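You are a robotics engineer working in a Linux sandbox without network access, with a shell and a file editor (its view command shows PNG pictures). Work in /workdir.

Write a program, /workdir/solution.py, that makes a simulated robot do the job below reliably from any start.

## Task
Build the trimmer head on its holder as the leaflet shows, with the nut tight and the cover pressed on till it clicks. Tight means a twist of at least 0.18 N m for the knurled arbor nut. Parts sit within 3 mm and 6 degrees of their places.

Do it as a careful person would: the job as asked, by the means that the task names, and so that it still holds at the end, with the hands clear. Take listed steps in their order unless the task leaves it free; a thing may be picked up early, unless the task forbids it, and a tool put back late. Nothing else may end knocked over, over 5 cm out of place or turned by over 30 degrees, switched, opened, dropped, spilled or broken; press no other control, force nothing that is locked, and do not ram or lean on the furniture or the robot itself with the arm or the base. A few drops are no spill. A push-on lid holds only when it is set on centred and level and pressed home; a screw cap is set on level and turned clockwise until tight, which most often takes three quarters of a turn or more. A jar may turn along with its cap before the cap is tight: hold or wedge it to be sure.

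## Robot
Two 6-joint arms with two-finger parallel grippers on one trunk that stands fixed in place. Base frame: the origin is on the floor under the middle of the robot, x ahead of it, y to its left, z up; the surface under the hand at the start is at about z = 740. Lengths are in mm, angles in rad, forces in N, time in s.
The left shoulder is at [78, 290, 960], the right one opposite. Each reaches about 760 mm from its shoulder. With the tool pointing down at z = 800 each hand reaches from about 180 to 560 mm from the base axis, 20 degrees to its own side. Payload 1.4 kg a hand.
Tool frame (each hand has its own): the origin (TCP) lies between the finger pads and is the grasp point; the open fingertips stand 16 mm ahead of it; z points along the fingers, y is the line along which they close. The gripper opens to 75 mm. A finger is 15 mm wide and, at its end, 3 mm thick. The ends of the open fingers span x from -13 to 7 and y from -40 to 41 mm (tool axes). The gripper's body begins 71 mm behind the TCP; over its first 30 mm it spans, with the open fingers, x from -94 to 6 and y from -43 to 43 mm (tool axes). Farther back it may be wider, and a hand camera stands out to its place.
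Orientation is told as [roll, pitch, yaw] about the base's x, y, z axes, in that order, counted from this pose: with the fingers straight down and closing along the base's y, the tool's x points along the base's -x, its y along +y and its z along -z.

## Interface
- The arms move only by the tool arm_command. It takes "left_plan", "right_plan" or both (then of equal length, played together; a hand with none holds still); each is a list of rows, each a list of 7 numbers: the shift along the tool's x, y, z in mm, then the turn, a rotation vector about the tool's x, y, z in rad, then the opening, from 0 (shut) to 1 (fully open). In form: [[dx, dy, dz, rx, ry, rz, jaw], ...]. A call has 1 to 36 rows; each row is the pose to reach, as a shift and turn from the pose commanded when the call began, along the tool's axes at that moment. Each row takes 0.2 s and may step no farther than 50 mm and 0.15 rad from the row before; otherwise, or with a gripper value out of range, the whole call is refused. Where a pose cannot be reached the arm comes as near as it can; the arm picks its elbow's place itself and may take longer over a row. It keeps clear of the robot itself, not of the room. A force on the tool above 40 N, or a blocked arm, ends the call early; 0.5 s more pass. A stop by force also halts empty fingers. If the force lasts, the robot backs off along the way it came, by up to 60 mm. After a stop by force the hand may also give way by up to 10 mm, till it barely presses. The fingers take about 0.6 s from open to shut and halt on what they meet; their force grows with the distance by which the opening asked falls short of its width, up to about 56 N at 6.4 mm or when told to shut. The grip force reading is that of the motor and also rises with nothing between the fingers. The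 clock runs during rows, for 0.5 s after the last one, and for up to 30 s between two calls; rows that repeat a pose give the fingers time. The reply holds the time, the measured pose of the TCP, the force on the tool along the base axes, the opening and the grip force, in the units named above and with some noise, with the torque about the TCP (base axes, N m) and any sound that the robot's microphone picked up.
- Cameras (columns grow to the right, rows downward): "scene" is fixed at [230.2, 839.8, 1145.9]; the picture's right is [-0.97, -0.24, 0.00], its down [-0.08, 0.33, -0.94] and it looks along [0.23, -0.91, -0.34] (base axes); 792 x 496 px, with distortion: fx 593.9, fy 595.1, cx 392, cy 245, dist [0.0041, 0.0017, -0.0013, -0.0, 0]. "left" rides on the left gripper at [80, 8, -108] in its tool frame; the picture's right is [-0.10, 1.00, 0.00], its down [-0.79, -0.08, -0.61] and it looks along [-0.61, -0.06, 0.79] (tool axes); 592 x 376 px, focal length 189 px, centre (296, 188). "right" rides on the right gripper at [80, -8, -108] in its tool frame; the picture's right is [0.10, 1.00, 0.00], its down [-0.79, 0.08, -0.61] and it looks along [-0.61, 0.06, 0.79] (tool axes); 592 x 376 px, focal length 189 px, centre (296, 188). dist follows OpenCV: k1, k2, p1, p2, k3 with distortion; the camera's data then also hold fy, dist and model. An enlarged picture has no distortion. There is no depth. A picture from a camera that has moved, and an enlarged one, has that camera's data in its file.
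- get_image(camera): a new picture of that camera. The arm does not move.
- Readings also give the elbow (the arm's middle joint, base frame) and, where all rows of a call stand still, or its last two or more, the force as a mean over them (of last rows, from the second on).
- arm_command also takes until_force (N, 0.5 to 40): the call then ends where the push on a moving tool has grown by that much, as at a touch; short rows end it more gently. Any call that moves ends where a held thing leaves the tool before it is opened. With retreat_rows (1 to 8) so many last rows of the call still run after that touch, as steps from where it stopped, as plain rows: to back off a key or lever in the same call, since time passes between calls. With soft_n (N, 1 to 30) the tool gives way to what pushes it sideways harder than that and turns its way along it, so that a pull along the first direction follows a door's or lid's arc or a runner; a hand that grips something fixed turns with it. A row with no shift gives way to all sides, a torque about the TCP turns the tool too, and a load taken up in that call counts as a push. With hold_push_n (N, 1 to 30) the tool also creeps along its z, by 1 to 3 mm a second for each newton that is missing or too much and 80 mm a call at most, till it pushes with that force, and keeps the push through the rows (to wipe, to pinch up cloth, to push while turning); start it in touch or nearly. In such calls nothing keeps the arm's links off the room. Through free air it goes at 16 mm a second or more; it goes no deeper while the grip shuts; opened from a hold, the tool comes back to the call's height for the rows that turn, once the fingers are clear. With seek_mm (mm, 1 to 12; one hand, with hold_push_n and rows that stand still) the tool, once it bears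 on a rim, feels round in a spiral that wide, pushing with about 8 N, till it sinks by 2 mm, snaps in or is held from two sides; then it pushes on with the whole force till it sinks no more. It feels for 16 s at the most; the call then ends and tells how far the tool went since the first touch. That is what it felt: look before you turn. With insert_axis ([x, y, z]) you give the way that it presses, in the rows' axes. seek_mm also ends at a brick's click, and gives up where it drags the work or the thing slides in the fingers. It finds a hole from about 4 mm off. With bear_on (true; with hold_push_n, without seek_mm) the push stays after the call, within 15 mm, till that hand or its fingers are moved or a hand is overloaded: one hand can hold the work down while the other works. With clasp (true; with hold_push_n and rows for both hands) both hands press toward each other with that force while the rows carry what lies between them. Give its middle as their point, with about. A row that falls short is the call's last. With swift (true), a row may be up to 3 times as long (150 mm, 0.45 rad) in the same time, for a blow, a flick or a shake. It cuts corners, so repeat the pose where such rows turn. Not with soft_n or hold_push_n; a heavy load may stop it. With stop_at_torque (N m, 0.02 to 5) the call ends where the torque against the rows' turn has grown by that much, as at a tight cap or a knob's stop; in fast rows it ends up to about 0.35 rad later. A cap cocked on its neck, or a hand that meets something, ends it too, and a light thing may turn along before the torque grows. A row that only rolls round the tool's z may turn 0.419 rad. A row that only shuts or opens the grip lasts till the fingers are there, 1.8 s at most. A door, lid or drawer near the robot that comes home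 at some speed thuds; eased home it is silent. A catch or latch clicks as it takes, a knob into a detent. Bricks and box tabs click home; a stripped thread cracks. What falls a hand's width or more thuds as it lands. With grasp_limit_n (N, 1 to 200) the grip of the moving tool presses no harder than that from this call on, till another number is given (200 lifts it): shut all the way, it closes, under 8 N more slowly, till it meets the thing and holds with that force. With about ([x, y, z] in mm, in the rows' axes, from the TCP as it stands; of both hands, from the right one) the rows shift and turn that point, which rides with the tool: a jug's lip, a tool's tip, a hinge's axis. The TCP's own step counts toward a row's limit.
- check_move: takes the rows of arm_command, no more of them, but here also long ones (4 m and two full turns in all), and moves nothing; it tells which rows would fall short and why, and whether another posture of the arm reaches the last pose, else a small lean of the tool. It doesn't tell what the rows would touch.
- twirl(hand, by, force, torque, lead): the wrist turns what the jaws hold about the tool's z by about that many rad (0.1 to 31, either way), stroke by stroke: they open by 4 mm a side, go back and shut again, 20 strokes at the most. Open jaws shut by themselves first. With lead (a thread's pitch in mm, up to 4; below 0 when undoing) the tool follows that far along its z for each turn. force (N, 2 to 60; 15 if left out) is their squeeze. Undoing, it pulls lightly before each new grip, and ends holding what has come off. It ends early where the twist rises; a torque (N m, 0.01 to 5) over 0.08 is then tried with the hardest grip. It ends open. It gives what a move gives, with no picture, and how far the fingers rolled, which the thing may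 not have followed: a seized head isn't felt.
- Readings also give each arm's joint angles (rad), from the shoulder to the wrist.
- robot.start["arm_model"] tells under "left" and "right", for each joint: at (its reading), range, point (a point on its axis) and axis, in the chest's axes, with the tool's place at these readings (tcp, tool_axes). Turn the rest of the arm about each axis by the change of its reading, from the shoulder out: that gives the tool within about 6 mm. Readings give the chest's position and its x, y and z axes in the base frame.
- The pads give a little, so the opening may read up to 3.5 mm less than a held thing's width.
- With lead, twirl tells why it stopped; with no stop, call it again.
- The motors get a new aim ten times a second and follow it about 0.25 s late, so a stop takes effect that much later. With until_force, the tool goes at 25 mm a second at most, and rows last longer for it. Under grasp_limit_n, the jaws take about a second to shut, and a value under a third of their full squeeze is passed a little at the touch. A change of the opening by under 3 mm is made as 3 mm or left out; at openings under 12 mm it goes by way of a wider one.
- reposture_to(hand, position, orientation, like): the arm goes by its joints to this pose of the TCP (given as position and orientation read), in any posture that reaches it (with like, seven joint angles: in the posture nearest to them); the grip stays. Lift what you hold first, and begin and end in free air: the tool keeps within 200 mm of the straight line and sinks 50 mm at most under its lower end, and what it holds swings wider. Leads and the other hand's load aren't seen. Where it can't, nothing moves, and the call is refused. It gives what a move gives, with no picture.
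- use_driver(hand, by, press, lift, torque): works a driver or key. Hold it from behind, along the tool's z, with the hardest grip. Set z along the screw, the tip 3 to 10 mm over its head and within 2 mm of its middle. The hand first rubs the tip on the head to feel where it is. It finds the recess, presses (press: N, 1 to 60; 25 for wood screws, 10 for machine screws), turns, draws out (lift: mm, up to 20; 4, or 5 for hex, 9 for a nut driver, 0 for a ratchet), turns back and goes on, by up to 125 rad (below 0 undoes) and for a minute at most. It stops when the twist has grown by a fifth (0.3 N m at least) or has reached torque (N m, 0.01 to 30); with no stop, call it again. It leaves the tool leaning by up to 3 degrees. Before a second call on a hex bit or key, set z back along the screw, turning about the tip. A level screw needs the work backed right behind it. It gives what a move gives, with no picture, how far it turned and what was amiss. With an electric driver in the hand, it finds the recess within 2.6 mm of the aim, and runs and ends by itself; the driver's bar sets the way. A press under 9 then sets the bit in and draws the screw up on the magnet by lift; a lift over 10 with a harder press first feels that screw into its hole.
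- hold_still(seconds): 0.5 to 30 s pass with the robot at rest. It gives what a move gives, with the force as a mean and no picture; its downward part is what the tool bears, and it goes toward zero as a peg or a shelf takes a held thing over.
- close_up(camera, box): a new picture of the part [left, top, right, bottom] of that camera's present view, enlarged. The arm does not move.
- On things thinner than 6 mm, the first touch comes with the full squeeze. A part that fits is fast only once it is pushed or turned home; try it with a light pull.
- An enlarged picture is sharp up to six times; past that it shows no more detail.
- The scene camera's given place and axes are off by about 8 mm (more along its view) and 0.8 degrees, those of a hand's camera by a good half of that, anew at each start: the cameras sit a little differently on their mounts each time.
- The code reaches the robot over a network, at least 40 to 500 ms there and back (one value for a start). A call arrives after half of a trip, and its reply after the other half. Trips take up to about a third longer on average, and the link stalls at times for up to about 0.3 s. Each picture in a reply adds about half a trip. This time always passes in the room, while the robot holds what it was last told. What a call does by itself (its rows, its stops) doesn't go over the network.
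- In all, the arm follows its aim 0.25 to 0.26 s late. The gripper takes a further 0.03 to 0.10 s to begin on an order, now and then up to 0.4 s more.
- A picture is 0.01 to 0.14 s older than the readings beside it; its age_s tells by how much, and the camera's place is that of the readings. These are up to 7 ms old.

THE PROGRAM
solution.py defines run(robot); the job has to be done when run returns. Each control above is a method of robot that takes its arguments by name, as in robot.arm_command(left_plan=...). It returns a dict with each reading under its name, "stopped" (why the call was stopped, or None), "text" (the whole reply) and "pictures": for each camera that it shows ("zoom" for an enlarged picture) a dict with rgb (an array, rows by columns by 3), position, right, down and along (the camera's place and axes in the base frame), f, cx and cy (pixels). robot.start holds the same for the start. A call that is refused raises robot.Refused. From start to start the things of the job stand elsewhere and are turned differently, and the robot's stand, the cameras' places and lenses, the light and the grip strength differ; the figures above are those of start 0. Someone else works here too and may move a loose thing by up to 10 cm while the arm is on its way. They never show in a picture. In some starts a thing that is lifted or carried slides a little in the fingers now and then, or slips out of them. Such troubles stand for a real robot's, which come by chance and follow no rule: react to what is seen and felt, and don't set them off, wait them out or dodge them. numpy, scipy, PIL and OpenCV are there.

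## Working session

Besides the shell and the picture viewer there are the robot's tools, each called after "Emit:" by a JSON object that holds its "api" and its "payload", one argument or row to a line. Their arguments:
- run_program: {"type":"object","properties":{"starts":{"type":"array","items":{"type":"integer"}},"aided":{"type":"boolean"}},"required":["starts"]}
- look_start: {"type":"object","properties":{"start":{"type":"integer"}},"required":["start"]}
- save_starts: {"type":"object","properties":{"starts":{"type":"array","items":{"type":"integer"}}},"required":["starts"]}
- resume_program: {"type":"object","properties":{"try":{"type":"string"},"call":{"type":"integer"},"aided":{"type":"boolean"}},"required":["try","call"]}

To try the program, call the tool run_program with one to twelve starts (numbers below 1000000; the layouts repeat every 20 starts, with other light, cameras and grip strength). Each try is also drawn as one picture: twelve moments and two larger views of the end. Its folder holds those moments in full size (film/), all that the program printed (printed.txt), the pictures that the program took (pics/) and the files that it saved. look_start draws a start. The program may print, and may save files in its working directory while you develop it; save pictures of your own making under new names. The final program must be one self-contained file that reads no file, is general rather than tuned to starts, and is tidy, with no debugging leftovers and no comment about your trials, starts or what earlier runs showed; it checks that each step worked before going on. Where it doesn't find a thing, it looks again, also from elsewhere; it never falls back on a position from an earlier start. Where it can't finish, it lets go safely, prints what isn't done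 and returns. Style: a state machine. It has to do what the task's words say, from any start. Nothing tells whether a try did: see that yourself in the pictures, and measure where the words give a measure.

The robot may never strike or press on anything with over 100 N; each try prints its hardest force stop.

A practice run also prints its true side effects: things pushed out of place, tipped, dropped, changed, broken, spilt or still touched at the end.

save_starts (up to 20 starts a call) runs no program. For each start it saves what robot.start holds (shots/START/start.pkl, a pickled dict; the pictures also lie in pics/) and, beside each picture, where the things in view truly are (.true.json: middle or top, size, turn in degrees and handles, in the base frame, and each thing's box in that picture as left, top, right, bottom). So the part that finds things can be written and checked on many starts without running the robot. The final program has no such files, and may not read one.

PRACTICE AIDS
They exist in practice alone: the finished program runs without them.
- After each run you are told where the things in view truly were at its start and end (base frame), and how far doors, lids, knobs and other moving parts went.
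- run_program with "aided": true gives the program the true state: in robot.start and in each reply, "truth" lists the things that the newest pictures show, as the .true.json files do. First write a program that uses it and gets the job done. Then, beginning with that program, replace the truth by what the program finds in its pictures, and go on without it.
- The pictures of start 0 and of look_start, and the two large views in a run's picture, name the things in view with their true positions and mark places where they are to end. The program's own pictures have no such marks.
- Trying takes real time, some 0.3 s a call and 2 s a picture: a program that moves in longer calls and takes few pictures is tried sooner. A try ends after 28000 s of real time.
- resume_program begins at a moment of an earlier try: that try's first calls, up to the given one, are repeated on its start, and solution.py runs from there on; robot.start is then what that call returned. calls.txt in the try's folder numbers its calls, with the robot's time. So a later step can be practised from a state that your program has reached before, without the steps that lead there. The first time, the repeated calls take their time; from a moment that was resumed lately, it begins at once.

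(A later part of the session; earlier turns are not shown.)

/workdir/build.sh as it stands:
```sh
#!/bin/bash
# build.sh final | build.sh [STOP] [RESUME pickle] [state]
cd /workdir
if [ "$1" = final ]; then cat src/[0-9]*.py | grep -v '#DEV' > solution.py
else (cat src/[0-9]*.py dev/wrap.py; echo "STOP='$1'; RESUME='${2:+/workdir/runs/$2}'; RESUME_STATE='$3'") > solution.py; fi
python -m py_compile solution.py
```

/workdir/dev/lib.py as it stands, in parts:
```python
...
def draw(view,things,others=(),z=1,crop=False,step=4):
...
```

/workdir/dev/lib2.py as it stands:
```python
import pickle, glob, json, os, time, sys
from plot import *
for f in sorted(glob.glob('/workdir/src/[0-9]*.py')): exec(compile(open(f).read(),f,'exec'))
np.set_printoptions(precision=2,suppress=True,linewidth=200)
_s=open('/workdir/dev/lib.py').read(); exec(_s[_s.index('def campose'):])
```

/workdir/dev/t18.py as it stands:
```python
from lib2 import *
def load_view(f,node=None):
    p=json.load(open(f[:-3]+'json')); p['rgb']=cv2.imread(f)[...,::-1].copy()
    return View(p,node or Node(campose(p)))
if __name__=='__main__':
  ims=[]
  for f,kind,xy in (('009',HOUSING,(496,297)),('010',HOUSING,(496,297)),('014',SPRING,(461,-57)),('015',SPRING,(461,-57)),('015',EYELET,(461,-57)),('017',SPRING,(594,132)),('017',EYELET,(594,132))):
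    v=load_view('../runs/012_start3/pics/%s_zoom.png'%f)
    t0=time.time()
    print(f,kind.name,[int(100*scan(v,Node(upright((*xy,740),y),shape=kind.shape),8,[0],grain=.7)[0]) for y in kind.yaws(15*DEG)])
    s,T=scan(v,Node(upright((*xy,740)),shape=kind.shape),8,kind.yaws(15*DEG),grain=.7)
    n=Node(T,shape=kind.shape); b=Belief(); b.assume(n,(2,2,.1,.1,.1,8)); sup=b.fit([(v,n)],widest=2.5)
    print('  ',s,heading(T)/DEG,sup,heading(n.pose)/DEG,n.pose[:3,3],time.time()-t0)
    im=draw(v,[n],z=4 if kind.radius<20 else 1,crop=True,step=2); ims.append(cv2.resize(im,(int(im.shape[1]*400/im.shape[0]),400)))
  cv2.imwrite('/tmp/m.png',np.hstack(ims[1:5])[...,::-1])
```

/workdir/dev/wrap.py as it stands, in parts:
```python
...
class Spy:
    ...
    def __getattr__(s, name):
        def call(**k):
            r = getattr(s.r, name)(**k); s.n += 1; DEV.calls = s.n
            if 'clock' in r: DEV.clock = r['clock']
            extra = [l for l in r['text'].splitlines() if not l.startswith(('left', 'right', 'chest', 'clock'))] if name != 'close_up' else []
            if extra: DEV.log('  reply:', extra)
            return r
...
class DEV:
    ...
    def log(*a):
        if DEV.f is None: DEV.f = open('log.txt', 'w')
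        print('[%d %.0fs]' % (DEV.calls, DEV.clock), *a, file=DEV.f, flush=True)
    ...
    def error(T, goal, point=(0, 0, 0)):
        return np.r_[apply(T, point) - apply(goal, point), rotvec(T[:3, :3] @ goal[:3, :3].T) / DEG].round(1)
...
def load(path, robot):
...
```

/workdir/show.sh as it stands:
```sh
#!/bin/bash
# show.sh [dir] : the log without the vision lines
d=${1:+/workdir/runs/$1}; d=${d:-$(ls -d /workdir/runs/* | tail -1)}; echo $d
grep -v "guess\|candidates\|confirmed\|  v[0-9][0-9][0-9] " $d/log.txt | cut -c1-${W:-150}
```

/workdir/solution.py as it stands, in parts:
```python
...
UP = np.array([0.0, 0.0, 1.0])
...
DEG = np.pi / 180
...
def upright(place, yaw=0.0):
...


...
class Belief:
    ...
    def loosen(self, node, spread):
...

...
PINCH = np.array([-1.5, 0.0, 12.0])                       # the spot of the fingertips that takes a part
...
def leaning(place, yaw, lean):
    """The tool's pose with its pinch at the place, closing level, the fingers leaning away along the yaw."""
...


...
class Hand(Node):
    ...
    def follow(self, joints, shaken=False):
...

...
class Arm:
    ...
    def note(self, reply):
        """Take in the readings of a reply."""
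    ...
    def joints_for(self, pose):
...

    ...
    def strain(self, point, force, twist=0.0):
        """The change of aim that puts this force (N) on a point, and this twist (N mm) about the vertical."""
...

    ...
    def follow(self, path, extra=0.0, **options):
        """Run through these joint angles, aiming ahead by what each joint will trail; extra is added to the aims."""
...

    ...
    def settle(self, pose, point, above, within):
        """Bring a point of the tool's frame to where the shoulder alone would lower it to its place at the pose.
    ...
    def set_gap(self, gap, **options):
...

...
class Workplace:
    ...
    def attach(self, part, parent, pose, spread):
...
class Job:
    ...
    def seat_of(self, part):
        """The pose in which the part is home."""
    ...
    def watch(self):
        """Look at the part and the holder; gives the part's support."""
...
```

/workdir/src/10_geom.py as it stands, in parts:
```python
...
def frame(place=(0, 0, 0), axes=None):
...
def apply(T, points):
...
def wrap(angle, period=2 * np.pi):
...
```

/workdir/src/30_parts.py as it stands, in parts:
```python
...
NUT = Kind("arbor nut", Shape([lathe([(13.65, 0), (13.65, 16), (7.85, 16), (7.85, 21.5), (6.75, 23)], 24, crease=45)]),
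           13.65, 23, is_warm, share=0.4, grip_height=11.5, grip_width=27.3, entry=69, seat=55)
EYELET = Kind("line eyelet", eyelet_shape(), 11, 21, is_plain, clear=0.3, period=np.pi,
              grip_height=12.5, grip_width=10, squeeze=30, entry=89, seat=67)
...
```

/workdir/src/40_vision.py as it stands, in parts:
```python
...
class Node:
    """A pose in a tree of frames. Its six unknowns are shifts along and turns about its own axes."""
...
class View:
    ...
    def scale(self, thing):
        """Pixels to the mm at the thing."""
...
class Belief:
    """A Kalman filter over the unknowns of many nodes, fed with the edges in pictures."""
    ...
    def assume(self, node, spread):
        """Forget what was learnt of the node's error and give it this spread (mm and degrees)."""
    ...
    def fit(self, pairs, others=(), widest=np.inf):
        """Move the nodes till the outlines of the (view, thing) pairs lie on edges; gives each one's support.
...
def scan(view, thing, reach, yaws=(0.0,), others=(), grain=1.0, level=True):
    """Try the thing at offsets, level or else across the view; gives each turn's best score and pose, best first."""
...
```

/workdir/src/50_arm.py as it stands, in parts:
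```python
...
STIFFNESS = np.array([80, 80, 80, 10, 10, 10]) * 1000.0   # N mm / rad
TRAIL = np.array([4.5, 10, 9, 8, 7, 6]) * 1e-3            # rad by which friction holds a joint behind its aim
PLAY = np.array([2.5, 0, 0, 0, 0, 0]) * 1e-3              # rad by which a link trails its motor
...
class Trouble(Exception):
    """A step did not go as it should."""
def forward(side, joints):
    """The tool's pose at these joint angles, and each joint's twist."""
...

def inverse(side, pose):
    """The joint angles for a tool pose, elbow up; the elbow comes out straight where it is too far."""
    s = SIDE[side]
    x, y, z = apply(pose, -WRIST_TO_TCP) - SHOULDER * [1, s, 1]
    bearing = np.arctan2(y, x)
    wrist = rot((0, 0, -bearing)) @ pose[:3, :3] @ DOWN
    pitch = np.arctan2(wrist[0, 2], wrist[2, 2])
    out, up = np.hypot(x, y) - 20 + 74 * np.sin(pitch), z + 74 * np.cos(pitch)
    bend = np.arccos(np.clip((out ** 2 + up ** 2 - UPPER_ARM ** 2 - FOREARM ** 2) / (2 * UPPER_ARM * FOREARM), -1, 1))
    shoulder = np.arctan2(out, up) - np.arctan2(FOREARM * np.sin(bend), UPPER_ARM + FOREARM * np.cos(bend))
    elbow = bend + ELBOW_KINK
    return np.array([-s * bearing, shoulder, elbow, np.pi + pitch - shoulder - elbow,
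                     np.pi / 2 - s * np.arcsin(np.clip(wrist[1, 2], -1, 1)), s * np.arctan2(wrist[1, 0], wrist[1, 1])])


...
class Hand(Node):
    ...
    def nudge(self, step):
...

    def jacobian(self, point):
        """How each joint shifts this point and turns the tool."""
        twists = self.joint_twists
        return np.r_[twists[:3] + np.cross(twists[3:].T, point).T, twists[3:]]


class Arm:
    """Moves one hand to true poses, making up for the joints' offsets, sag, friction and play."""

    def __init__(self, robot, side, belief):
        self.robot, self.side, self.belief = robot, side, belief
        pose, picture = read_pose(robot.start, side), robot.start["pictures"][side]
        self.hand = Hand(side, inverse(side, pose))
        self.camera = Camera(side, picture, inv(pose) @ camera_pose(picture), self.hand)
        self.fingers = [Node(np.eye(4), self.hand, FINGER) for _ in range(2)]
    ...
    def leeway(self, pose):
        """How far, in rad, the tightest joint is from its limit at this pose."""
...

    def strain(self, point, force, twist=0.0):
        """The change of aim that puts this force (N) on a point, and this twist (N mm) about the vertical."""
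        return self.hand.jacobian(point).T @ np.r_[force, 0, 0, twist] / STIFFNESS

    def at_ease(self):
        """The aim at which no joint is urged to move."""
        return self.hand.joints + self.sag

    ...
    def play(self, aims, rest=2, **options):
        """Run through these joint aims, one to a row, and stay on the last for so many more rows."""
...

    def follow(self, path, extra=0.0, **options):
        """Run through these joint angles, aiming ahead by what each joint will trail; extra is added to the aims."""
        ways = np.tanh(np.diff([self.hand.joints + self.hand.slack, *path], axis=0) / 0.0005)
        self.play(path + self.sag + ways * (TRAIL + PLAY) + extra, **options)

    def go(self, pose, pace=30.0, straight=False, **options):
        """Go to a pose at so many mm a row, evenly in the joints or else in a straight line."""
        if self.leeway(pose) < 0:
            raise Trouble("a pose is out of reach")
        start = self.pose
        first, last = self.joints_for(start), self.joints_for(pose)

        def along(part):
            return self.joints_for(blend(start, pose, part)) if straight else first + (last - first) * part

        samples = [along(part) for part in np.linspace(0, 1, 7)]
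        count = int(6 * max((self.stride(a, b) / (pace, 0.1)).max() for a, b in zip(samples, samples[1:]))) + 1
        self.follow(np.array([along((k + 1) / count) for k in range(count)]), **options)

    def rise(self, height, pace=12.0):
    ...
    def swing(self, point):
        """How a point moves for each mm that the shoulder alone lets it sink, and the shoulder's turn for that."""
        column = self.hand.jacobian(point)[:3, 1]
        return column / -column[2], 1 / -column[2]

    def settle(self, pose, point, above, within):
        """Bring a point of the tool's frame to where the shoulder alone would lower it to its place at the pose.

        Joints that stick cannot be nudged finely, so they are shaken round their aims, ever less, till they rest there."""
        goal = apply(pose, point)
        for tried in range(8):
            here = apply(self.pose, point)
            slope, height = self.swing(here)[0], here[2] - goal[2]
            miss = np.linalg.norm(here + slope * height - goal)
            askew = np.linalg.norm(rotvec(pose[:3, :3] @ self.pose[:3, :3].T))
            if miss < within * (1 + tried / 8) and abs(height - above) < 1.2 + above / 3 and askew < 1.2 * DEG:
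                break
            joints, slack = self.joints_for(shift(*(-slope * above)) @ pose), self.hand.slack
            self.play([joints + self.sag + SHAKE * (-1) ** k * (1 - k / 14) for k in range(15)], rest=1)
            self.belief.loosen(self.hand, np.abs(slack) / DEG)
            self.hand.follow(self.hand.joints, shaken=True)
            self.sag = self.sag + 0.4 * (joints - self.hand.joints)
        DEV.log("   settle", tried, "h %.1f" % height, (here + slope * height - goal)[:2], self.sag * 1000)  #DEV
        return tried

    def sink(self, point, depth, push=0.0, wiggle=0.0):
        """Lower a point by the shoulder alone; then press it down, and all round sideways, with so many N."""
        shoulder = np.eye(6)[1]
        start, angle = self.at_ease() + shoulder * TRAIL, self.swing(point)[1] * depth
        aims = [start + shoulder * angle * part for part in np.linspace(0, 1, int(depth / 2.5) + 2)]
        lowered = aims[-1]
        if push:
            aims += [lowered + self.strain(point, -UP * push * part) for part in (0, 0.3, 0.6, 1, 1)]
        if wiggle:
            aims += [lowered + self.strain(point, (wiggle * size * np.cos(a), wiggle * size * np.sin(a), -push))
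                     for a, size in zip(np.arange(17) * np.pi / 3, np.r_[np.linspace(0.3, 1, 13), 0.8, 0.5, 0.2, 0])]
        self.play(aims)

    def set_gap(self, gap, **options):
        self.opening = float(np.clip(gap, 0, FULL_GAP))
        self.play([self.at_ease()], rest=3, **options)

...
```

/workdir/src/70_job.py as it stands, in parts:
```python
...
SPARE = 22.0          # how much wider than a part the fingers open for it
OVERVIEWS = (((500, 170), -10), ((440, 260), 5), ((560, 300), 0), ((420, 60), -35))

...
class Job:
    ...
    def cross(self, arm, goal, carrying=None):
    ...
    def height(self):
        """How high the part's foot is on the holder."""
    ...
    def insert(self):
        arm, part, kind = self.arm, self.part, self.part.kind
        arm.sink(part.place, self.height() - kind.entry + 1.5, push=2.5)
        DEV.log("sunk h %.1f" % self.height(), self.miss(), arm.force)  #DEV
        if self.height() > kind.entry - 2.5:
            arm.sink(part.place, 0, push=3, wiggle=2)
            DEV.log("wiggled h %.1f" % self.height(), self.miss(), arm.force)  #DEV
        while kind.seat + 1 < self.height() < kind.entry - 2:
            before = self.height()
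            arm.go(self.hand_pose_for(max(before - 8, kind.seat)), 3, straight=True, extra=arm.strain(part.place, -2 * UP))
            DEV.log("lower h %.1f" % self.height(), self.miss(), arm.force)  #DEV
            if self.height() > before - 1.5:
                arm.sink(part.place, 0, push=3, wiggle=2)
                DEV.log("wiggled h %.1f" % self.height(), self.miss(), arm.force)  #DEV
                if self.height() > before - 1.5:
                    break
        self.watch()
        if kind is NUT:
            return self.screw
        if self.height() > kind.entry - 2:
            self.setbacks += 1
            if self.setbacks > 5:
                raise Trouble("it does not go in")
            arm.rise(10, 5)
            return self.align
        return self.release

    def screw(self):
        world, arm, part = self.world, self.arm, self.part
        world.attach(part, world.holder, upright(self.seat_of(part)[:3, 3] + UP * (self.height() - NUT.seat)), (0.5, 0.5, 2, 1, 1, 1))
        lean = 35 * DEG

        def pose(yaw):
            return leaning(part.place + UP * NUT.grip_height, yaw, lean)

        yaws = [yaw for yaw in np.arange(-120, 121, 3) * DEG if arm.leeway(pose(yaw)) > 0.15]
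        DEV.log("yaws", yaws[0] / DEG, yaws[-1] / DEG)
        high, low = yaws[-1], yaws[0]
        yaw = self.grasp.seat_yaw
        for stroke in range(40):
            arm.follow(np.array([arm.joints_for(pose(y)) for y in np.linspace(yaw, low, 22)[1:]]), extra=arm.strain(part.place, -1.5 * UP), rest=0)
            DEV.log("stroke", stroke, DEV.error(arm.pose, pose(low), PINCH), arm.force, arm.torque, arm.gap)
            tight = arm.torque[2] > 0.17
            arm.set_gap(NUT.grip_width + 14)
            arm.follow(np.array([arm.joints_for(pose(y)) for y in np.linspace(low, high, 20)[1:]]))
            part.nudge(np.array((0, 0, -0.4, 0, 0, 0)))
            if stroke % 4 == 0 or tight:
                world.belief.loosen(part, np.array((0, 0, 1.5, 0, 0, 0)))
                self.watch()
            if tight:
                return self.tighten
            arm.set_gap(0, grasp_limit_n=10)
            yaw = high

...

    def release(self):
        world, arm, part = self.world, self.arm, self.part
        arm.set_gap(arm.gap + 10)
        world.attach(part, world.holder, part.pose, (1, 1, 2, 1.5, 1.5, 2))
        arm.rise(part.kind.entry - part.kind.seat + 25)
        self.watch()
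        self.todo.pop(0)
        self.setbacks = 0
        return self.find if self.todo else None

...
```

```bash
cd /workdir; ./show.sh
```

```text
/workdir/runs/020_start3
[158 0s] == align:nut
[166 279s]    settle 7 h 5.8 [0.25 0.73] [-0.37 -7.4  -3.75 -6.92 -0.48 -0.62]
[169 279s] watch h 74.8 [ 1.07 -0.58] [-0.2 -0.2  0.1] [-2.4  0.6  0. ]
[169 279s]    settle 0 h 5.8 [-0.24  0.2 ] [-0.37 -7.4  -3.75 -6.92 -0.48 -0.62]
[169 279s] == insert:nut
[170 282s] sunk h 63.3 [-1.6   1.04] [-0.45  0.45  0.11]
[171 285s] lower h 63.1 [-1.63 -0.14] [ 0.29 -0.17  7.5 ]
[172 291s] wiggled h 63.1 [-2.11  0.18] [-2.6   2.    2.75]
[175 291s] watch h 64.1 [-0.15  0.42] [-0.1  0.3  0.1] [-2.6   2.    2.75]
[175 291s] == screw:nut
[175 291s] yaws -90.0 27.0
[176 297s] stroke 0 [-0.1 -0.1  2.4 -0.1  0.1 -0.2] [ 2.8 -1.8  2.4] [ 0.09 -0.14  0.06] 25.9
[181 303s] watch h 63.7 [0.22 0.18] [-0.  -0.  31.4] [-4.15  4.43  0.1 ]
[183 310s] stroke 1 [-0.7 -2.1  8.5 -1.  -0.1 -0.1] [-6.6  2.5  0.2] [0.03 0.04 0.11] 25.9
[187 323s] stroke 2 [-0.4 -4.2  6.  -1.4  0.1  0. ] [-6.   1.6 -0.3] [ 0.   -0.02  0.06] 26.4
[191 335s] stroke 3 [-0.6 -3.9  4.4 -1.   0.1  0.1] [-6.8  2.2  0.4] [0.02 0.02 0.05] 26.6
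[195 348s] stroke 4 [-0.6 -3.7  9.1 -1.2 -0.1  0.2] [-6.3  1.4  0.5] [0.02 0.03 0.08] 25.8
[200 354s] watch h 61.7 [0.19 0.14] [ 0.   0.  31.6] [-2.81  2.97 -0.22]
[202 361s] stroke 5 [-0.7 -2.6  7.8 -1.2  0.3  0.1] [-7.7  3.2  1.7] [-0.06 -0.05  0.04] 25.9
[206 374s] stroke 6 [-0.4 -2.   2.9 -0.5  0.3 -0.1] [-5.8  1.2  0.1] [0.03 0.06 0.08] 26.4
[210 387s] stroke 7 [-0.5 -3.4  9.3 -1.3 -0.2  0.3] [-4.2  1.8  0.4] [0.05 0.11 0.06] 25.8
[214 399s] stroke 8 [-0.6 -3.3  7.7 -1.2  0.1  0.1] [-4.2  0.4 -0.4] [-0.01  0.08  0.05] 25.9
[219 405s] watch h 59.7 [0.18 0.1 ] [ 0.   0.  31.6] [-4.26  4.12 -0.08]
[221 412s] stroke 9 [-0.6 -3.2  5.8 -1.1  0.1 -0.2] [-5.7  1.3 -0.1] [0.04 0.   0.05] 26.2
[225 425s] stroke 10 [-0.7 -3.4  4.1 -0.9 -0.1 -0.1] [-7.4  1.5  0.4] [0.02 0.01 0.06] 26.6
[229 437s] stroke 11 [-0.7 -4.   7.2 -1.2 -0.1  0.1] [-5.6  1.9 -0.9] [0.   0.07 0.04] 26.6
[233 450s] stroke 12 [-0.4 -4.3  2.9 -1.1 -0.1 -0.1] [-6.2  1.9  0.4] [-0.02 -0.01  0.06] 26.6
[238 456s] watch h 57.9 [ 0.28 -0.17] [ 0.   0.1 31.6] [-1.72  2.09 -0.18]
[240 463s] stroke 13 [-0.8 -3.   5.8 -1.  -0.1 -0.1] [-4.2  1.6  0.2] [-0.04  0.07  0.06] 26.2
[244 476s] stroke 14 [-0.7 -2.   5.4 -1.1  0.   0.3] [-5.9  0.9  0. ] [-0.01  0.06  0.09] 25.9
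[248 489s] stroke 15 [-1.  -2.8  7.  -1.   0.2  0.2] [-8.3  2.9  0.7] [ 0.   -0.11  0.03] 25.9
[252 501s] stroke 16 [-0.8 -2.6  6.  -1.   0.2  0.1] [-5.6  1.6  1.8] [-0.02  0.04  0.08] 25.9
[257 507s] watch h 55.9 [0.1  0.02] [ 0.  -0.  31.7] [-2.79  2.73  0.04]
[259 515s] stroke 17 [-0.4 -3.2  7.  -1.  -0.1  0.1] [-5.6  1.6  0.1] [ 0.04 -0.03  0.08] 25.9
[263 527s]   reply: ['stopped in row 21 (left hand): the held thing left the tool; the commanded pose is now the measured one']
[263 527s] Traceback (most recent call last):
  File "solution.py", line 1468, in run
    job.run(getattr(job, RESUME_STATE or name))
    ~~~~~~~^^^^^^^^^^^^^^^^^^^^^^^^^^^^^^^^^^^^
  File "solution.py", line 1398, in run
    state = state()
  File "solution.py", line 1367, in screw
    arm.follow(np.array([arm.joints_for(pose(y)) for y in np.linspace(yaw, low, 22)[1:]]), extra=arm.strain(part.place, -1.5 * UP), rest=0)
    ~~~~~~~~~~^^^^^^^^^^^^^^^^^^^^^^^^^^^^^^^^^^^^^^^^^^^^^^^^^^^^^^^^^^^^^^^^^^^^^^^^^^^^^^^^^^^^^^^^^^^^^^^^^^^^^^^^^^^^^^^^^^^^^^^^^^^^^
  File "solution.py", line 792, in follow
    self.play(path + self.sag + ways * (TRAIL + PLAY) + extra, **options)
    ~~~~~~~~~^^^^^^^^^^^^^^^^^^^^^^^^^^^^^^^^^^^^^^^^^^^^^^^^^^^^^^^^^^^^
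  File "solution.py", line 787, in play
    raise Trouble(reply["stopped"])
<run_path>.Trouble: stopped in row 21 (left hand): the held thing left the tool; the commanded pose is now the measured one

[263 527s] cpu 4 [('holder', [550.9, 7.8, 738.5], 1), ('cup', [550.8, 7.3, 776.4], -19), ('housing', [550.9, 8.2, 789.4], -89), ('nut', [551.1, 7.8, 7
```

```bash
cd /workdir; cat > dev/exp11.py <<'E'
def run(robot):
    spy=Spy(robot); job,name,spy.n,DEV.k=load('/workdir/runs/020_start3/s175.pkl',spy)
    world,arm,part=job.world,job.arm,job.part
    arm.note(spy.hold_still(seconds=0.5)); arm.aim=arm.hand.joints; arm.opening=41
    world.attach(part, world.holder, upright(job.seat_of(part)[:3, 3] + UP * .9), (0.5, 0.5, 2, 1, 1, 1))
    pose=lambda yaw: leaning(part.place + UP * 10.5, yaw, 35*DEG)
    job.watch()
    try:
      for grip in (10,10,10,16,24,40,56):
        arm.settle(pose(10*DEG),PINCH,0,1.2)
        arm.set_gap(0, grasp_limit_n=grip); out=[]
        for a in range(10,-70,-8):
            arm.follow(np.array([arm.joints_for(pose(y*DEG)) for y in np.linspace(a,a-8,4)[1:]]), extra=arm.strain(part.place, -1.5 * UP), rest=1)
            e=DEV.error(arm.pose,pose((a-8)*DEG),PINCH); out.append('%.2f(%.0f,%.0f)'%(arm.torque[2],e[2],e[5]))
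        DEV.log(grip,' '.join(out),arm.gap)
        arm.set_gap(41)
        arm.follow(np.array([arm.joints_for(pose(y*DEG)) for y in np.linspace(-70,10,16)[1:]]))
        world.belief.loosen(part, np.array((0, 0, 1.5, 0, 0, 0))); job.watch()
    except Exception: DEV.log(traceback.format_exc())
E
(cat src/[0-9]*.py dev/wrap.py dev/exp11.py) > solution.py; sed -n 255,259p runs/020_start3/calls.txt
```

```text
255 507.5 s close_up
256 507.6 s close_up
257 507.8 s close_up
258 509.8 s arm_command
259 514.6 s arm_command
```

Emit:
{"api": "resume_program", "payload": {
  "try": "020_start3",
  "call": 257
}}

```text
start 3: the program ran to its end; ended at 749 s after 138 calls; force stops 0; side effects: none; picture: runs/021_start3/film.png
truly, at the start (base frame, mm): guard cup middle [376.0, 86.0, 746.0], turned -98.0 degrees; spool housing middle [492.0, 307.0, 759.0], turned -92.0 degrees; line eyelet middle [481.0, 178.0, 751.0], turned -99.0 degrees; line eyelet middle [589.0, 141.0, 751.0], turned -68.0 degrees; spool spring middle [451.0, -39.0, 752.0], turned -123.0 degrees; wound spool middle [465.0, -288.0, 771.0], turned -110.0 degrees; knurled arbor nut middle [391.0, -112.0, 751.0], turned -121.0 degrees; spool cover middle [613.0, -312.0, 750.0], turned -62.0 degrees
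truly, at the end (base frame, mm): guard cup middle [550.0, -1.0, 784.0], turned -117.0 degrees; spool housing middle [550.0, 0.0, 810.0], turned -89.0 degrees; line eyelet middle [481.0, 178.0, 751.0], turned -99.0 degrees; line eyelet middle [589.0, 141.0, 751.0], turned -68.0 degrees; spool spring middle [451.0, -39.0, 752.0], turned -123.0 degrees; wound spool middle [465.0, -288.0, 771.0], turned -110.0 degrees; knurled arbor nut middle [550.0, 0.0, 806.0], turned -107.0 degrees; spool cover middle [613.0, -312.0, 750.0], turned -62.0 degrees; leaflet middle [773.0, 47.0, 873.0], turned -100.0 degrees
```

```bash
cd /workdir; W=200 ./show.sh
```

```text
/workdir/runs/021_start3
[179 509s] watch h 56.0 [-0.02  0.02] [-0.  -0.  31.5] [-3.19  3.18 -0.37]
[186 537s]    settle 7 h 0.5 [-0.86  0.5 ] [ -6.94 -15.7    0.6   -9.11 -11.19  -5.04]
[197 552s] 10 0.03(1,0) 0.05(2,0) 0.09(2,0) 0.04(1,0) 0.03(1,-0) 0.02(1,0) 0.04(0,0) 0.05(0,0) 0.01(0,0) 0.06(0,0) 26.6
[202 558s] watch h 55.6 [-0.07  0.21] [-0.2 -0.2 31.2] [-3.9   3.22 -0.38]
[206 574s]    settle 4 h 0.5 [-0.39  0.71] [ -6.05 -14.9    5.92 -14.01 -11.93  -5.89]
[217 590s] 10 0.05(0,0) 0.07(-0,0) 0.09(-0,0) 0.09(-0,1) 0.08(-0,0) 0.06(-1,0) 0.09(-1,0) 0.09(-1,0) 0.06(-1,0) 0.07(-1,0) 26.2
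[222 595s] watch h 55.3 [-0.17  0.15] [-0.2 -0.1 31.1] [-3.99  3.87 -0.31]
[223 600s]    settle 1 h 0.4 [ 0.13 -0.28] [ -6.13 -15.46   7.65 -15.22 -11.88  -6.17]
[234 616s] 10 0.04(0,0) 0.09(-0,0) 0.06(-0,0) 0.06(-0,0) 0.06(-0,0) 0.22(-0,1) 0.02(-1,0) 0.17(-0,1) 0.13(-1,1) 0.18(-1,1) 26.8
[239 622s] watch h 55.1 [-0.25  0.08] [-0.2 -0.1 31. ] [-3.81  3.8   0.13]
[240 626s]    settle 1 h -0.2 [-0.12 -0.87] [ -6.68 -16.09   8.51 -15.39 -11.88  -6.13]
[251 642s] 16 0.28(-0,1) 0.17(-0,1) 0.18(-1,1) 0.21(-0,1) 0.25(-1,1) 0.20(-1,1) 0.27(-1,1) 0.20(-2,1) 0.27(-1,2) 0.23(-1,1) 26.6
[256 647s] watch h 55.2 [-0.3   0.06] [-0.2 -0.1 30.9] [-4.19  3.75  0.21]
[261 667s]    settle 5 h -0.9 [-0.28 -0.01] [ -6.37 -12.88   2.78 -11.35 -11.55  -5.51]
[272 684s] 24 0.26(-1,2) 0.32(-1,2) 0.30(-1,1) 0.07(-1,1) 0.48(-1,2) 0.26(-2,1) 0.31(-2,1) 0.25(-2,1) 0.41(-2,2) 0.24(-1,1) 26.4
[277 690s] watch h 55.2 [-0.36  0.09] [-0.2 -0.  30.9] [-3.74  3.53  0.17]
[280 702s]    settle 3 h 0.8 [ 0.87 -0.29] [ -6.2  -11.94   7.29 -13.18 -12.02  -4.97]
[291 718s] 40 0.32(0,2) 0.41(0,2) 0.35(0,2) 0.13(0,1) 0.51(0,3) 0.39(-1,2) 0.25(-0,1) 0.20(-0,1) 0.51(-0,3) 0.29(-0,1) 26.1
[296 723s] watch h 55.2 [-0.44  0.09] [-0.2 -0.1 30.8] [-3.07  3.1   0.16]
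[297 728s]    settle 1 h -0.7 [-1.    0.23] [ -6.29 -12.14   7.32 -15.07 -11.4   -4.9 ]
[308 743s] 56 0.38(-1,2) 0.64(-1,4) 0.50(-1,3) 0.30(-0,2) 0.43(-1,2) 0.78(-1,4) 0.49(-1,2) 0.30(-2,2) 0.50(-1,2) 0.65(-1,3) 25.6
[313 749s] watch h 55.2 [-0.47  0.08] [-0.2 -0.1 31.1] [-4.39  3.63  0.17]
```

```bash
cd /workdir; cat > /tmp/e.py <<'E'
p='src/50_arm.py'; s=open(p).read()
s=s.replace('''def inverse(side, pose):''','''def jacobian(side, joints, point):
    """How each joint shifts a point of the tool's frame."""
    pose, twists = forward(side, joints)
    return twists[:3] + np.cross(twists[3:].T, apply(pose, point)).T


def inverse(side, pose):''')
a=s.index('    def jacobian(self, point):'); b=s.index('class Arm:')
s=s[:a].rstrip()+'\n\n\n'+s[b:]
a=s.index('    def strain(self'); b=s.index('    def at_ease')
s=s[:a]+'''    def strain(self, joints, point, force):
        """The change of aim that makes a point of the tool's frame press with this force (N)."""
        return jacobian(self.side, joints, point).T @ force / STIFFNESS

'''+s[b:]
a=s.index('    def follow(self, path'); b=s.index('    def go(self')
s=s[:a]+'''    def follow(self, path, push=0.0, point=PINCH, **options):
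        """Run through these joint angles, aiming ahead by what each joint will trail, and push down by so many N."""
        ways = np.tanh(np.diff([self.hand.joints + self.hand.slack, *path], axis=0) / 0.0005)
        strains = [self.strain(joints, point, -push * UP) for joints in path]
        self.play(np.array(path) + self.sag + ways * (TRAIL + PLAY) + strains, **options)

'''+s[b:]
s=s.replace("self.follow(np.array([along((k + 1) / count) for k in range(count)]), **options)","self.follow([along((k + 1) / count) for k in range(count)], **options)")
s=s.replace('''        """How a point moves for each mm that the shoulder alone lets it sink, and the shoulder's turn for that."""
        column = self.hand.jacobian(point)[:3, 1]
''','''        """How a point of the tool moves for each mm that the shoulder lets it sink, and the shoulder's turn for that."""
        column = jacobian(self.side, self.hand.joints, point)[:, 1]
''')
s=s.replace("self.swing(here)[0]","self.swing(point)[0]")
a=s.index('    def sink(self'); b=s.index('    def set_gap')
s=s[:a]+'''    def sink(self, point, depth, push=0.0, wiggle=0.0):
        """Lower a point of the tool by the shoulder alone; then press it down, and all round sideways, by so many N."""
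        shoulder = np.eye(6)[1]
        start, angle = self.at_ease() + shoulder * TRAIL, self.swing(point)[1] * depth
        aims = [start + shoulder * angle * part for part in np.linspace(0, 1, int(depth / 2.5) + 2)]
        forces = [(0, 0, -push * part) for part in (0, 0.3, 0.6, 1, 1)]
        if wiggle:
            sizes = wiggle * np.r_[np.linspace(0.3, 1, 13), 0.8, 0.5, 0.2, 0]
            forces += [(size * np.cos(k * np.pi / 3), size * np.sin(k * np.pi / 3), -push) for k, size in enumerate(sizes)]
        self.play(aims + [aims[-1] + self.strain(self.hand.joints, point, force) for force in forces])

'''+s[b:]
open(p,'w').write(s)

p='src/70_job.py'; s=open(p).read()
s=s.replace("arm.sink(part.place,","arm.sink(part.local[:3, 3],").replace("extra=arm.strain(part.place, -2 * UP))","push=1, point=part.local[:3, 3])")
a=s.index("    def screw(self)"); b=s.index("    def release")
s=s[:a]+'''    def nut_pose(self, yaw):
        return leaning(self.part.place + UP * (NUT.grip_height - 1), yaw, NUT_LEAN)

    def stroke_ends(self):
        """The hand's yaws between which it can turn the nut clockwise."""
        yaws = [yaw for yaw in np.arange(-120, 121, 3) * DEG if self.arm.leeway(self.nut_pose(yaw)) > 0.3]
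        return yaws[-1], yaws[0]

    def wind(self, start, end, step=0.11, **options):
        """Turn the hand about the nut's axis."""
        yaws = np.linspace(start, end, int(abs(end - start) / step) + 2)[1:]
        self.arm.follow([self.arm.joints_for(self.nut_pose(yaw)) for yaw in yaws], rest=1, **options)
        DEV.log("  wind", DEV.error(self.arm.pose, self.nut_pose(end), PINCH), self.arm.force, self.arm.torque[2], self.arm.gap)  #DEV

    def start_thread(self):
        world, nut = self.world, self.part
        world.attach(nut, world.holder, upright(self.seat_of(nut)[:3, 3] + UP * (self.height() - NUT.seat)),
                     (0.5, 0.5, 2, 1, 1, 1))
        self.wind(self.grasp.seat_yaw, self.stroke_ends()[1], push=2)
        return self.screw

    def screw(self):
        """Run the nut down, some strokes at a time, till the twist rises."""
        arm, nut = self.arm, self.part
        high, low = self.stroke_ends()
        for stroke in range(4):
            arm.set_gap(NUT.grip_width + 14)
            self.wind(low, high)
            if not stroke:
                self.world.belief.loosen(nut, np.array((0, 0, 1.5, 0, 0, 0)))
                self.watch()
                arm.settle(self.nut_pose(high), PINCH, 0, 2)
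            arm.set_gap(0, grasp_limit_n=NUT.squeeze)
            if self.height() < NUT.seat + 0.6:
                return self.tighten
            self.wind(high, low, push=1)
            nut.nudge(np.r_[0, 0, -PITCH * (high - low) / (2 * np.pi), 0, 0, 0])
        return self.screw

    def tighten(self):
        """Turn on in small steps till the measured twist is well over what is asked."""
        arm = self.arm
        high, low = self.stroke_ends()
        for _ in range(6):
            arm.set_gap(0, grasp_limit_n=38)
            yaws, firm = np.arange(high, low, -9 * DEG), 0
            for start, end in zip(yaws, yaws[1:]):
                self.wind(start, end, step=0.05, push=1)
                firm += arm.torque[2] > TIGHT
                if firm == 2:
                    return self.release
            arm.set_gap(NUT.grip_width + 14)
            self.wind(low, high)
            arm.settle(self.nut_pose(high), PINCH, 0, 2)
        raise Trouble("the nut does not get tight")

'''+s[b:]
s=s.replace("            return self.screw\n        if self.height() > kind.entry - 2:","            return self.start_thread\n        if self.height() > kind.entry - 2:")
s=s.replace("OVERVIEWS =","""NUT_LEAN = 37 * DEG
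PITCH = 1.5
TIGHT = 0.32          # N m read: what is asked, the joints' friction and a margin
OVERVIEWS =""",1)
s=s.replace("arm.rise(part.kind.entry - part.kind.seat + 25)","arm.rise(part.kind.entry - part.kind.seat + 25)")
open(p,'w').write(s)
p='dev/wrap.py'; s=open(p).read()
s=s.replace("'right', 'chest', 'clock'))","'right', 'chest', 'clock'))")
open(p,'w').write(s)
E
python /tmp/e.py; ./build.sh "" 020_start3/s175.pkl start_thread
```

```text
(no output)
```

Emit:
{"api": "resume_program", "payload": {
  "try": "020_start3",
  "call": 175
}}

```text
start 3: the program ran to its end; ended at 623 s after 131 calls; force stops 0; side effects: none; picture: runs/022_start3/film.png
truly, at the start (base frame, mm): guard cup middle [376.0, 86.0, 746.0], turned -98.0 degrees; spool housing middle [492.0, 307.0, 759.0], turned -92.0 degrees; line eyelet middle [481.0, 178.0, 751.0], turned -99.0 degrees; line eyelet middle [589.0, 141.0, 751.0], turned -68.0 degrees; spool spring middle [451.0, -39.0, 752.0], turned -123.0 degrees; wound spool middle [465.0, -288.0, 771.0], turned -110.0 degrees; knurled arbor nut middle [391.0, -112.0, 751.0], turned -121.0 degrees; spool cover middle [613.0, -312.0, 750.0], turned -62.0 degrees
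truly, at the end (base frame, mm): spool housing middle [550.0, 0.0, 810.0], turned -88.0 degrees; line eyelet middle [481.0, 178.0, 751.0], turned -99.0 degrees; line eyelet middle [589.0, 141.0, 751.0], turned -68.0 degrees; spool spring middle [451.0, -39.0, 752.0], turned -123.0 degrees; wound spool middle [465.0, -288.0, 771.0], turned -110.0 degrees; knurled arbor nut middle [550.0, 0.0, 806.0], turned -102.0 degrees; spool cover middle [613.0, -312.0, 750.0], turned -62.0 degrees; leaflet middle [773.0, 47.0, 873.0], turned -100.0 degrees
CRASH  last):
  File "solution.py", line 1496, in run
    job.run(getattr(job, RESUME_STATE or name))
    ~~~~~~~^^^^^^^^^^^^^^^^^^^^^^^^^^^^^^^^^^^^
  File "solution.py", line 1427, in run
    state = state()
  File "solution.py", line 1258, in approach
    raise Trouble("lost")
<run_path>.Trouble: lost
```

```bash
cd /workdir; W=130 ./show.sh | awk '!/wind/ || (n++%4==0)'
```

```text
/workdir/runs/022_start3
[175 0s] == start_thread:nut
[176 295s]   wind [-0.8  0.1  2.6  0.4  0.   0.2] [-6.7  1.7  0.3] 0.07 25.9
[176 295s] == screw:nut
[181 301s] watch h 63.7 [0.25 0.17] [-0.   0.  31.5] [-4.   3.4 -0.4]
[185 317s]    settle 4 h 0.1 [0.86 0.25] [-0.23 -4.34 11.48 -8.78  0.62  1.53]
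[191 337s]   wind [-0.5 -1.2 -0.3 -0.  -0.2 -0.1] [-4.4  1.6 -0.5] 0.03 26.2
[199 363s]   wind [-0.6 -0.9  0.3 -0.1 -0.2  0.3] [-5.9  0.9 -0.2] 0.06 26.6
[199 363s] == screw:nut
[204 369s] watch h 61.7 [0.17 0.25] [-0.  -0.1 31.5] [-2.2  2.9  1.5]
[205 373s]    settle 1 h 1.1 [ 0.45 -0.18] [-0.27 -3.22 10.52 -7.2   0.17  1.32]
[211 392s]   wind [-0.7 -0.5 -5.1  0.1  0.1 -0.2] [-7.8  1.7  0.4] 0.08 26.8
[219 417s]   wind [-0.4 -0.9 -2.1 -0.  -0.3  0.1] [ 0.1 -0.7  0.4] 0.04 26.2
[219 417s] == screw:nut
[224 423s] watch h 59.9 [0.06 0.14] [-0.  -0.1 31.6] [-3.6  3.9  0.7]
[227 435s]    settle 3 h 0.3 [0.29 0.41] [-1.07 -1.98 -6.    3.92  0.03  0.22]
[233 454s]   wind [-0.1 -3.   5.9 -0.6 -0.4  0.2] [-4.8  1.3  0.1] 0.05 25.9
[241 479s]   wind [ 0.3 -0.8  3.9 -0.2 -0.3  0.1] [-1.3 -1.5 -0.3] 0.06 26.4
[241 479s] == screw:nut
[246 485s] watch h 57.9 [0.11 0.18] [-0.  -0.1 31.6] [-3.7  4.8  0.1]
[249 498s]    settle 3 h -0.9 [0.16 0.31] [-0.7   0.21 -3.96  1.76  1.55  0.  ]
[255 517s]   wind [-0.5 -1.7  3.5 -0.1 -0.1 -0.2] [-5.8  1.5 -0.7] 0.08 26.6
[263 541s]   wind [-0.4 -1.4  2.2 -0.1 -0.   0. ] [-4.7  1.5  0. ] 0.02 26.1
[263 541s] == screw:nut
[268 547s] watch h 56.0 [0.05 0.17] [-0.  -0.2 31.6] [-4.2  4.   0.4]
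[270 556s]    settle 2 h -0.1 [-0.54 -0.41] [-1.89 -2.37 -2.13 -0.55  0.54  0.39]
[275 570s] == tighten:nut
[277 574s]   wind [ 0.6  0.4  6.5 -0.3 -0.5  0.7] [ 2.2 -2.5  2.4] 0.07 25.6
[281 580s]   wind [ 1.1 -1.   6.2 -0.3 -0.6  0.1] [ 3.2 -2.2  3.4] 0.05 25.6
[285 586s]   wind [ 0.4 -2.1  4.9 -0.6 -0.4  0.6] [-2.7  0.3  0.5] 0.06 25.6
[290 597s]   wind [-0.   0.4  4.6 -0.4 -0.3  0.1] [-3.5  3.7  0.8] 0.03 41.5
[292 605s]    settle 2 h -0.9 [-0.3   0.37] [-0.94 -1.48 -2.69 -1.04  1.84  0.8 ]
[297 613s]   wind [-5.1  0.1 -2.2 -0.1  0.6  1.7] [ 0.2 -2.9  0.8] 0.34 26.4
[297 613s] == release:nut
[302 617s] watch h 55.1 [0.14 0.09] [-0.2 -0.  30.8] [ 0.35  0.01 -1.69]
[302 617s] == find:eyelet
[302 617s] == approach:eyelet
[302 617s] plan line eyelet left [  2.2 -10.   40.    0.    0.    1.3]
[306 623s] Traceback (most recent call last):
  File "solution.py", line 1496, in run
    job.run(getattr(job, RESUME_STATE or name))
    ~~~~~~~^^^^^^^^^^^^^^^^^^^^^^^^^^^^^^^^^^^^
  File "solution.py", line 1427, in run
    state = state()
  File "solution.py", line 1258, in approach
    raise Trouble("lost")
<run_path>.Trouble: lost

[306 623s] cpu 4 [('holder', [550.9, 7.5, 738.3], 1), ('cup', [550.9, 7.0, 776.2], -19), ('housing', [551.0, 7.9, 789.2], -89), ('
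```

```bash
cd /workdir; tail -22 runs/022_start3/log.txt | head -12 | cut -c1-160; grep "wind" runs/022_start3/log.txt | sed -n '8,20p'; ls runs/022_start3/pics | tail -2; ls runs/022_start3/*.pkl | xargs -n1 basename | tr '\n' ' '; cp $(ls runs/022_start3/pics/*.png | tail -1) /tmp/m.png
```

```text
[297 613s] == release:nut
[302 617s]   v049  l:hold 51,hous 40,nut 70 | l:nut 72 | s:hold 49,hous 38,nut 65
[302 617s] watch h 55.1 [0.14 0.09] [-0.2 -0.  30.8] [ 0.35  0.01 -1.69]
[302 617s] == find:eyelet
[302 617s] == approach:eyelet
[302 617s] plan line eyelet left [  2.2 -10.   40.    0.    0.    1.3]
[306 623s]     guess line eyelet yaw -97 support 0.30 evidence 70.1 tint 1.00 [474.56 187.01 738.2 ]
[306 623s]     guess line eyelet yaw -96 support 0.30 evidence 76.5 tint 1.00 [480.95 185.45 738.5 ]
[306 623s]     guess line eyelet yaw 77 support 0.26 evidence 53.2 tint 1.00 [480.88 184.75 738.67]
[306 623s]     guess line eyelet yaw 22 support 0.18 evidence 35.7 tint 1.00 [468.1  177.65 738.41]
[306 623s]     guess line eyelet yaw -46 support 0.15 evidence 28.3 tint 1.00 [474.18 194.54 738.29]
[306 623s] Traceback (most recent call last):
[197 356s]   wind [-1.5 -0.6  1.9 -0.4 -0.1 -0.3] [-3.1  5.7 -0.4] -0.06 41.5
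[199 363s]   wind [-0.6 -0.9  0.3 -0.1 -0.2  0.3] [-5.9  0.9 -0.2] 0.06 26.6
[201 369s]   wind [-1.2  0.2  2.  -0.5 -0.3  0. ] [-2.2  2.9  1.5] -0.05 41.5
[207 380s]   wind [-0.7 -2.4 -2.5 -0.2 -0.1  0. ] [-5.5  1.9  0.1] 0.06 26.7
[209 386s]   wind [-1.2  0.2  1.1 -0.5  0.   0.1] [-6.   5.  -0.4] -0.06 41.7
[211 392s]   wind [-0.7 -0.5 -5.1  0.1  0.1 -0.2] [-7.8  1.7  0.4] 0.08 26.8
[213 398s]   wind [-1.6 -0.3  1.5 -0.2 -0.  -0.3] [-3.   4.1 -1.3] -0.03 41.9
[215 405s]   wind [-0.2  0.5 -4.9  0.2 -0.1  0.2] [ 6.7 -2.4  1.9] -0.01 26.6
[217 411s]   wind [-1.2 -0.6  1.5 -0.2 -0.  -0.3] [-3.4  4.  -0.7] -0.02 41.5
[219 417s]   wind [-0.4 -0.9 -2.1 -0.  -0.3  0.1] [ 0.1 -0.7  0.4] 0.04 26.2
[221 423s]   wind [-1.5 -0.3  1.9 -0.2 -0.1  0.1] [-3.6  3.9  0.7] 0.02 41.2
[229 441s]   wind [ 0.1 -1.6  0.5  0.1 -0.3 -0.1] [ 1.3 -1.2  0.3] 0.07 25.9
[231 448s]   wind [ 1.3  0.7  4.6 -0.3 -0.2 -0.3] [-4.8  4.8  0.1] -0.04 40.9
355_zoom.json
355_zoom.png
s175.pkl s176.pkl s199.pkl s219.pkl s241.pkl s263.pkl s275.pkl s297.pkl s302.pkl 
```

View /tmp/m.png

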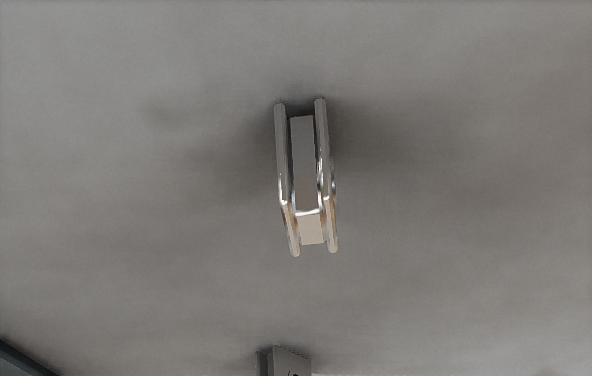

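```bash
cd /workdir/dev; cat > t20.py <<'E'
from t18 import *
v=load_view('../runs/022_start3/pics/355_zoom.png')
s,T=scan(v,Node(upright((481,178,740),-99*DEG),shape=EYELET.shape),20,[0],grain=.7)[0]
n=Node(T,shape=EYELET.shape); b=Belief(); b.assume(n,(3,3,3,2,2,4)); print(b.fit([(v,n)],widest=2.5),n.pose[:3,3],v.scale(n))
a=draw(v,[n],z=4,step=2)[340:1100,1000:1450][::-1,::-1]
c=cv2.resize(v.rgb,None,fx=4,fy=4,interpolation=cv2.INTER_CUBIC)[340:1100,1000:1450][::-1,::-1]
e=cv2.imread('../runs/002_start3/pics/007_zoom.png')[...,::-1]
e=cv2.resize(e[265:430,465:600],None,fx=4.6,fy=4.61,interpolation=cv2.INTER_CUBIC)[:760]
cv2.imwrite('/tmp/m.png',np.hstack([a,c,e])[...,::-1])
E
python t20.py; cat shapefit.py | head -50
```

```text
[0.32197196133109196] [485.9  175.4  743.53] 5.001213118741035
from lib import *
import shapes_par as sp
def joint(pairs,free,kinds,Pm,freeze={},others=lambda v,t:(),reaches=(2,1,0.6,0.5),sig=1.0):
    """kinds: thing->kind"""
    names=[(k,a) for k in sorted(set(kinds.values())) for a in Pm[k] if a not in freeze.get(k,())and freeze.get(k)!='all']
    col={n:6*i for i,n in enumerate(free)}; N=6*len(free); P0={n:Pm[n[0]][n[1]] for n in names}
    st=np.r_[np.concatenate([n.spread for n in free])**-2.,np.full(len(names),sig**-2.)]
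    verts=lambda k,p:np.concatenate([s[0] for s in sp.MAKE[k](p)])
    for span in reaches:
        SH={k:Shape(sp.MAKE[k](Pm[k])) for k in set(kinds.values())}
        for t,k in kinds.items(): t.shape=SH[k]
        spans=[np.clip(span*v.f/v.project(apply(t.pose,t.shape.middle))[1],2.5,60) for v,t in pairs]
        ms=[Match(v,t,others(v,t),1.3*px) for (v,t),px in zip(pairs,spans)]
        dV={(k,a):(verts(k,{**Pm[k],a:Pm[k][a]+0.01})-SH[k].vertices)/0.01 for k,a in names}
        for part in (0.6,0.5,0.4,0.3,0.25,0.25):
            V={k:verts(k,Pm[k]) for k in SH}
            A=np.diag(st); b=-st*np.r_[np.concatenate([as_vector(inv(n.prior)@n.local) for n in free]),[Pm[k][a]-P0[k,a] for k,a in names]]
            for m,px in zip(ms,spans):
                if not len(m.points): m.support=np.zeros(1); continue
                k=kinds[m.thing]; e,t=m.source
                m.points=V[k][e[:,0]]*(1-t)+V[k][e[:,1]]*t
                width=max(px*part,0.7); g,w=m.residuals(width); w=w/(width**2*(2+w.sum()/100))
                s=m.slopes(); idx=[];Js=[]
                for sign,end in ((1,m.thing),(-1,m.view.node)):
                    for n in end.chain():
                        if n in col:
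                            T=n.pose; Js.append(sign*np.c_[s@T[:3,:3],np.cross(m.world-T[:3,3],s)@T[:3,:3]]); idx+=list(range(col[n],col[n]+6))
                so=s@m.thing.pose[:3,:3]
                for i,(kk,a) in enumerate(names):
                    if kk==k: d=dV[kk,a]; Js.append(np.sum(so*(d[e[:,0]]*(1-t)+d[e[:,1]]*t),1)[:,None]); idx.append(N+i)
                J=np.concatenate(Js,1); idx=np.array(idx)
                np.add.at(A,(idx[:,None],idx[None]),J.T@(J*w[:,None])); np.add.at(b,idx,J.T@(g*w))
            C=np.linalg.inv(A); x=C@b
            for n,k in col.items(): n.local=n.local@as_frame(x[k:k+6])
            for i,(k,a) in enumerate(names): Pm[k][a]=float(Pm[k][a]+x[N+i])
    SH={k:Shape(sp.MAKE[k](Pm[k])) for k in set(kinds.values())}
    for t,k in kinds.items(): t.shape=SH[k]
    for k in SH: print(k,' '.join('%s=%.2f(%d)'%(a,Pm[k][a],100*np.sqrt(C[N+i,N+i])) for i,(kk,a) in enumerate(names) if kk==k),'sup %.2f'%np.mean([m.support.mean() for m in ms if kinds[m.thing]==k]))
def tile(ims,cols,w,h,path='/tmp/a.png'):
    grid([cv2.resize(i,None,fx=min(w/i.shape[1],h/i.shape[0]),fy=min(w/i.shape[1],h/i.shape[0]),interpolation=cv2.INTER_AREA) for i in ims],cols,path)
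```

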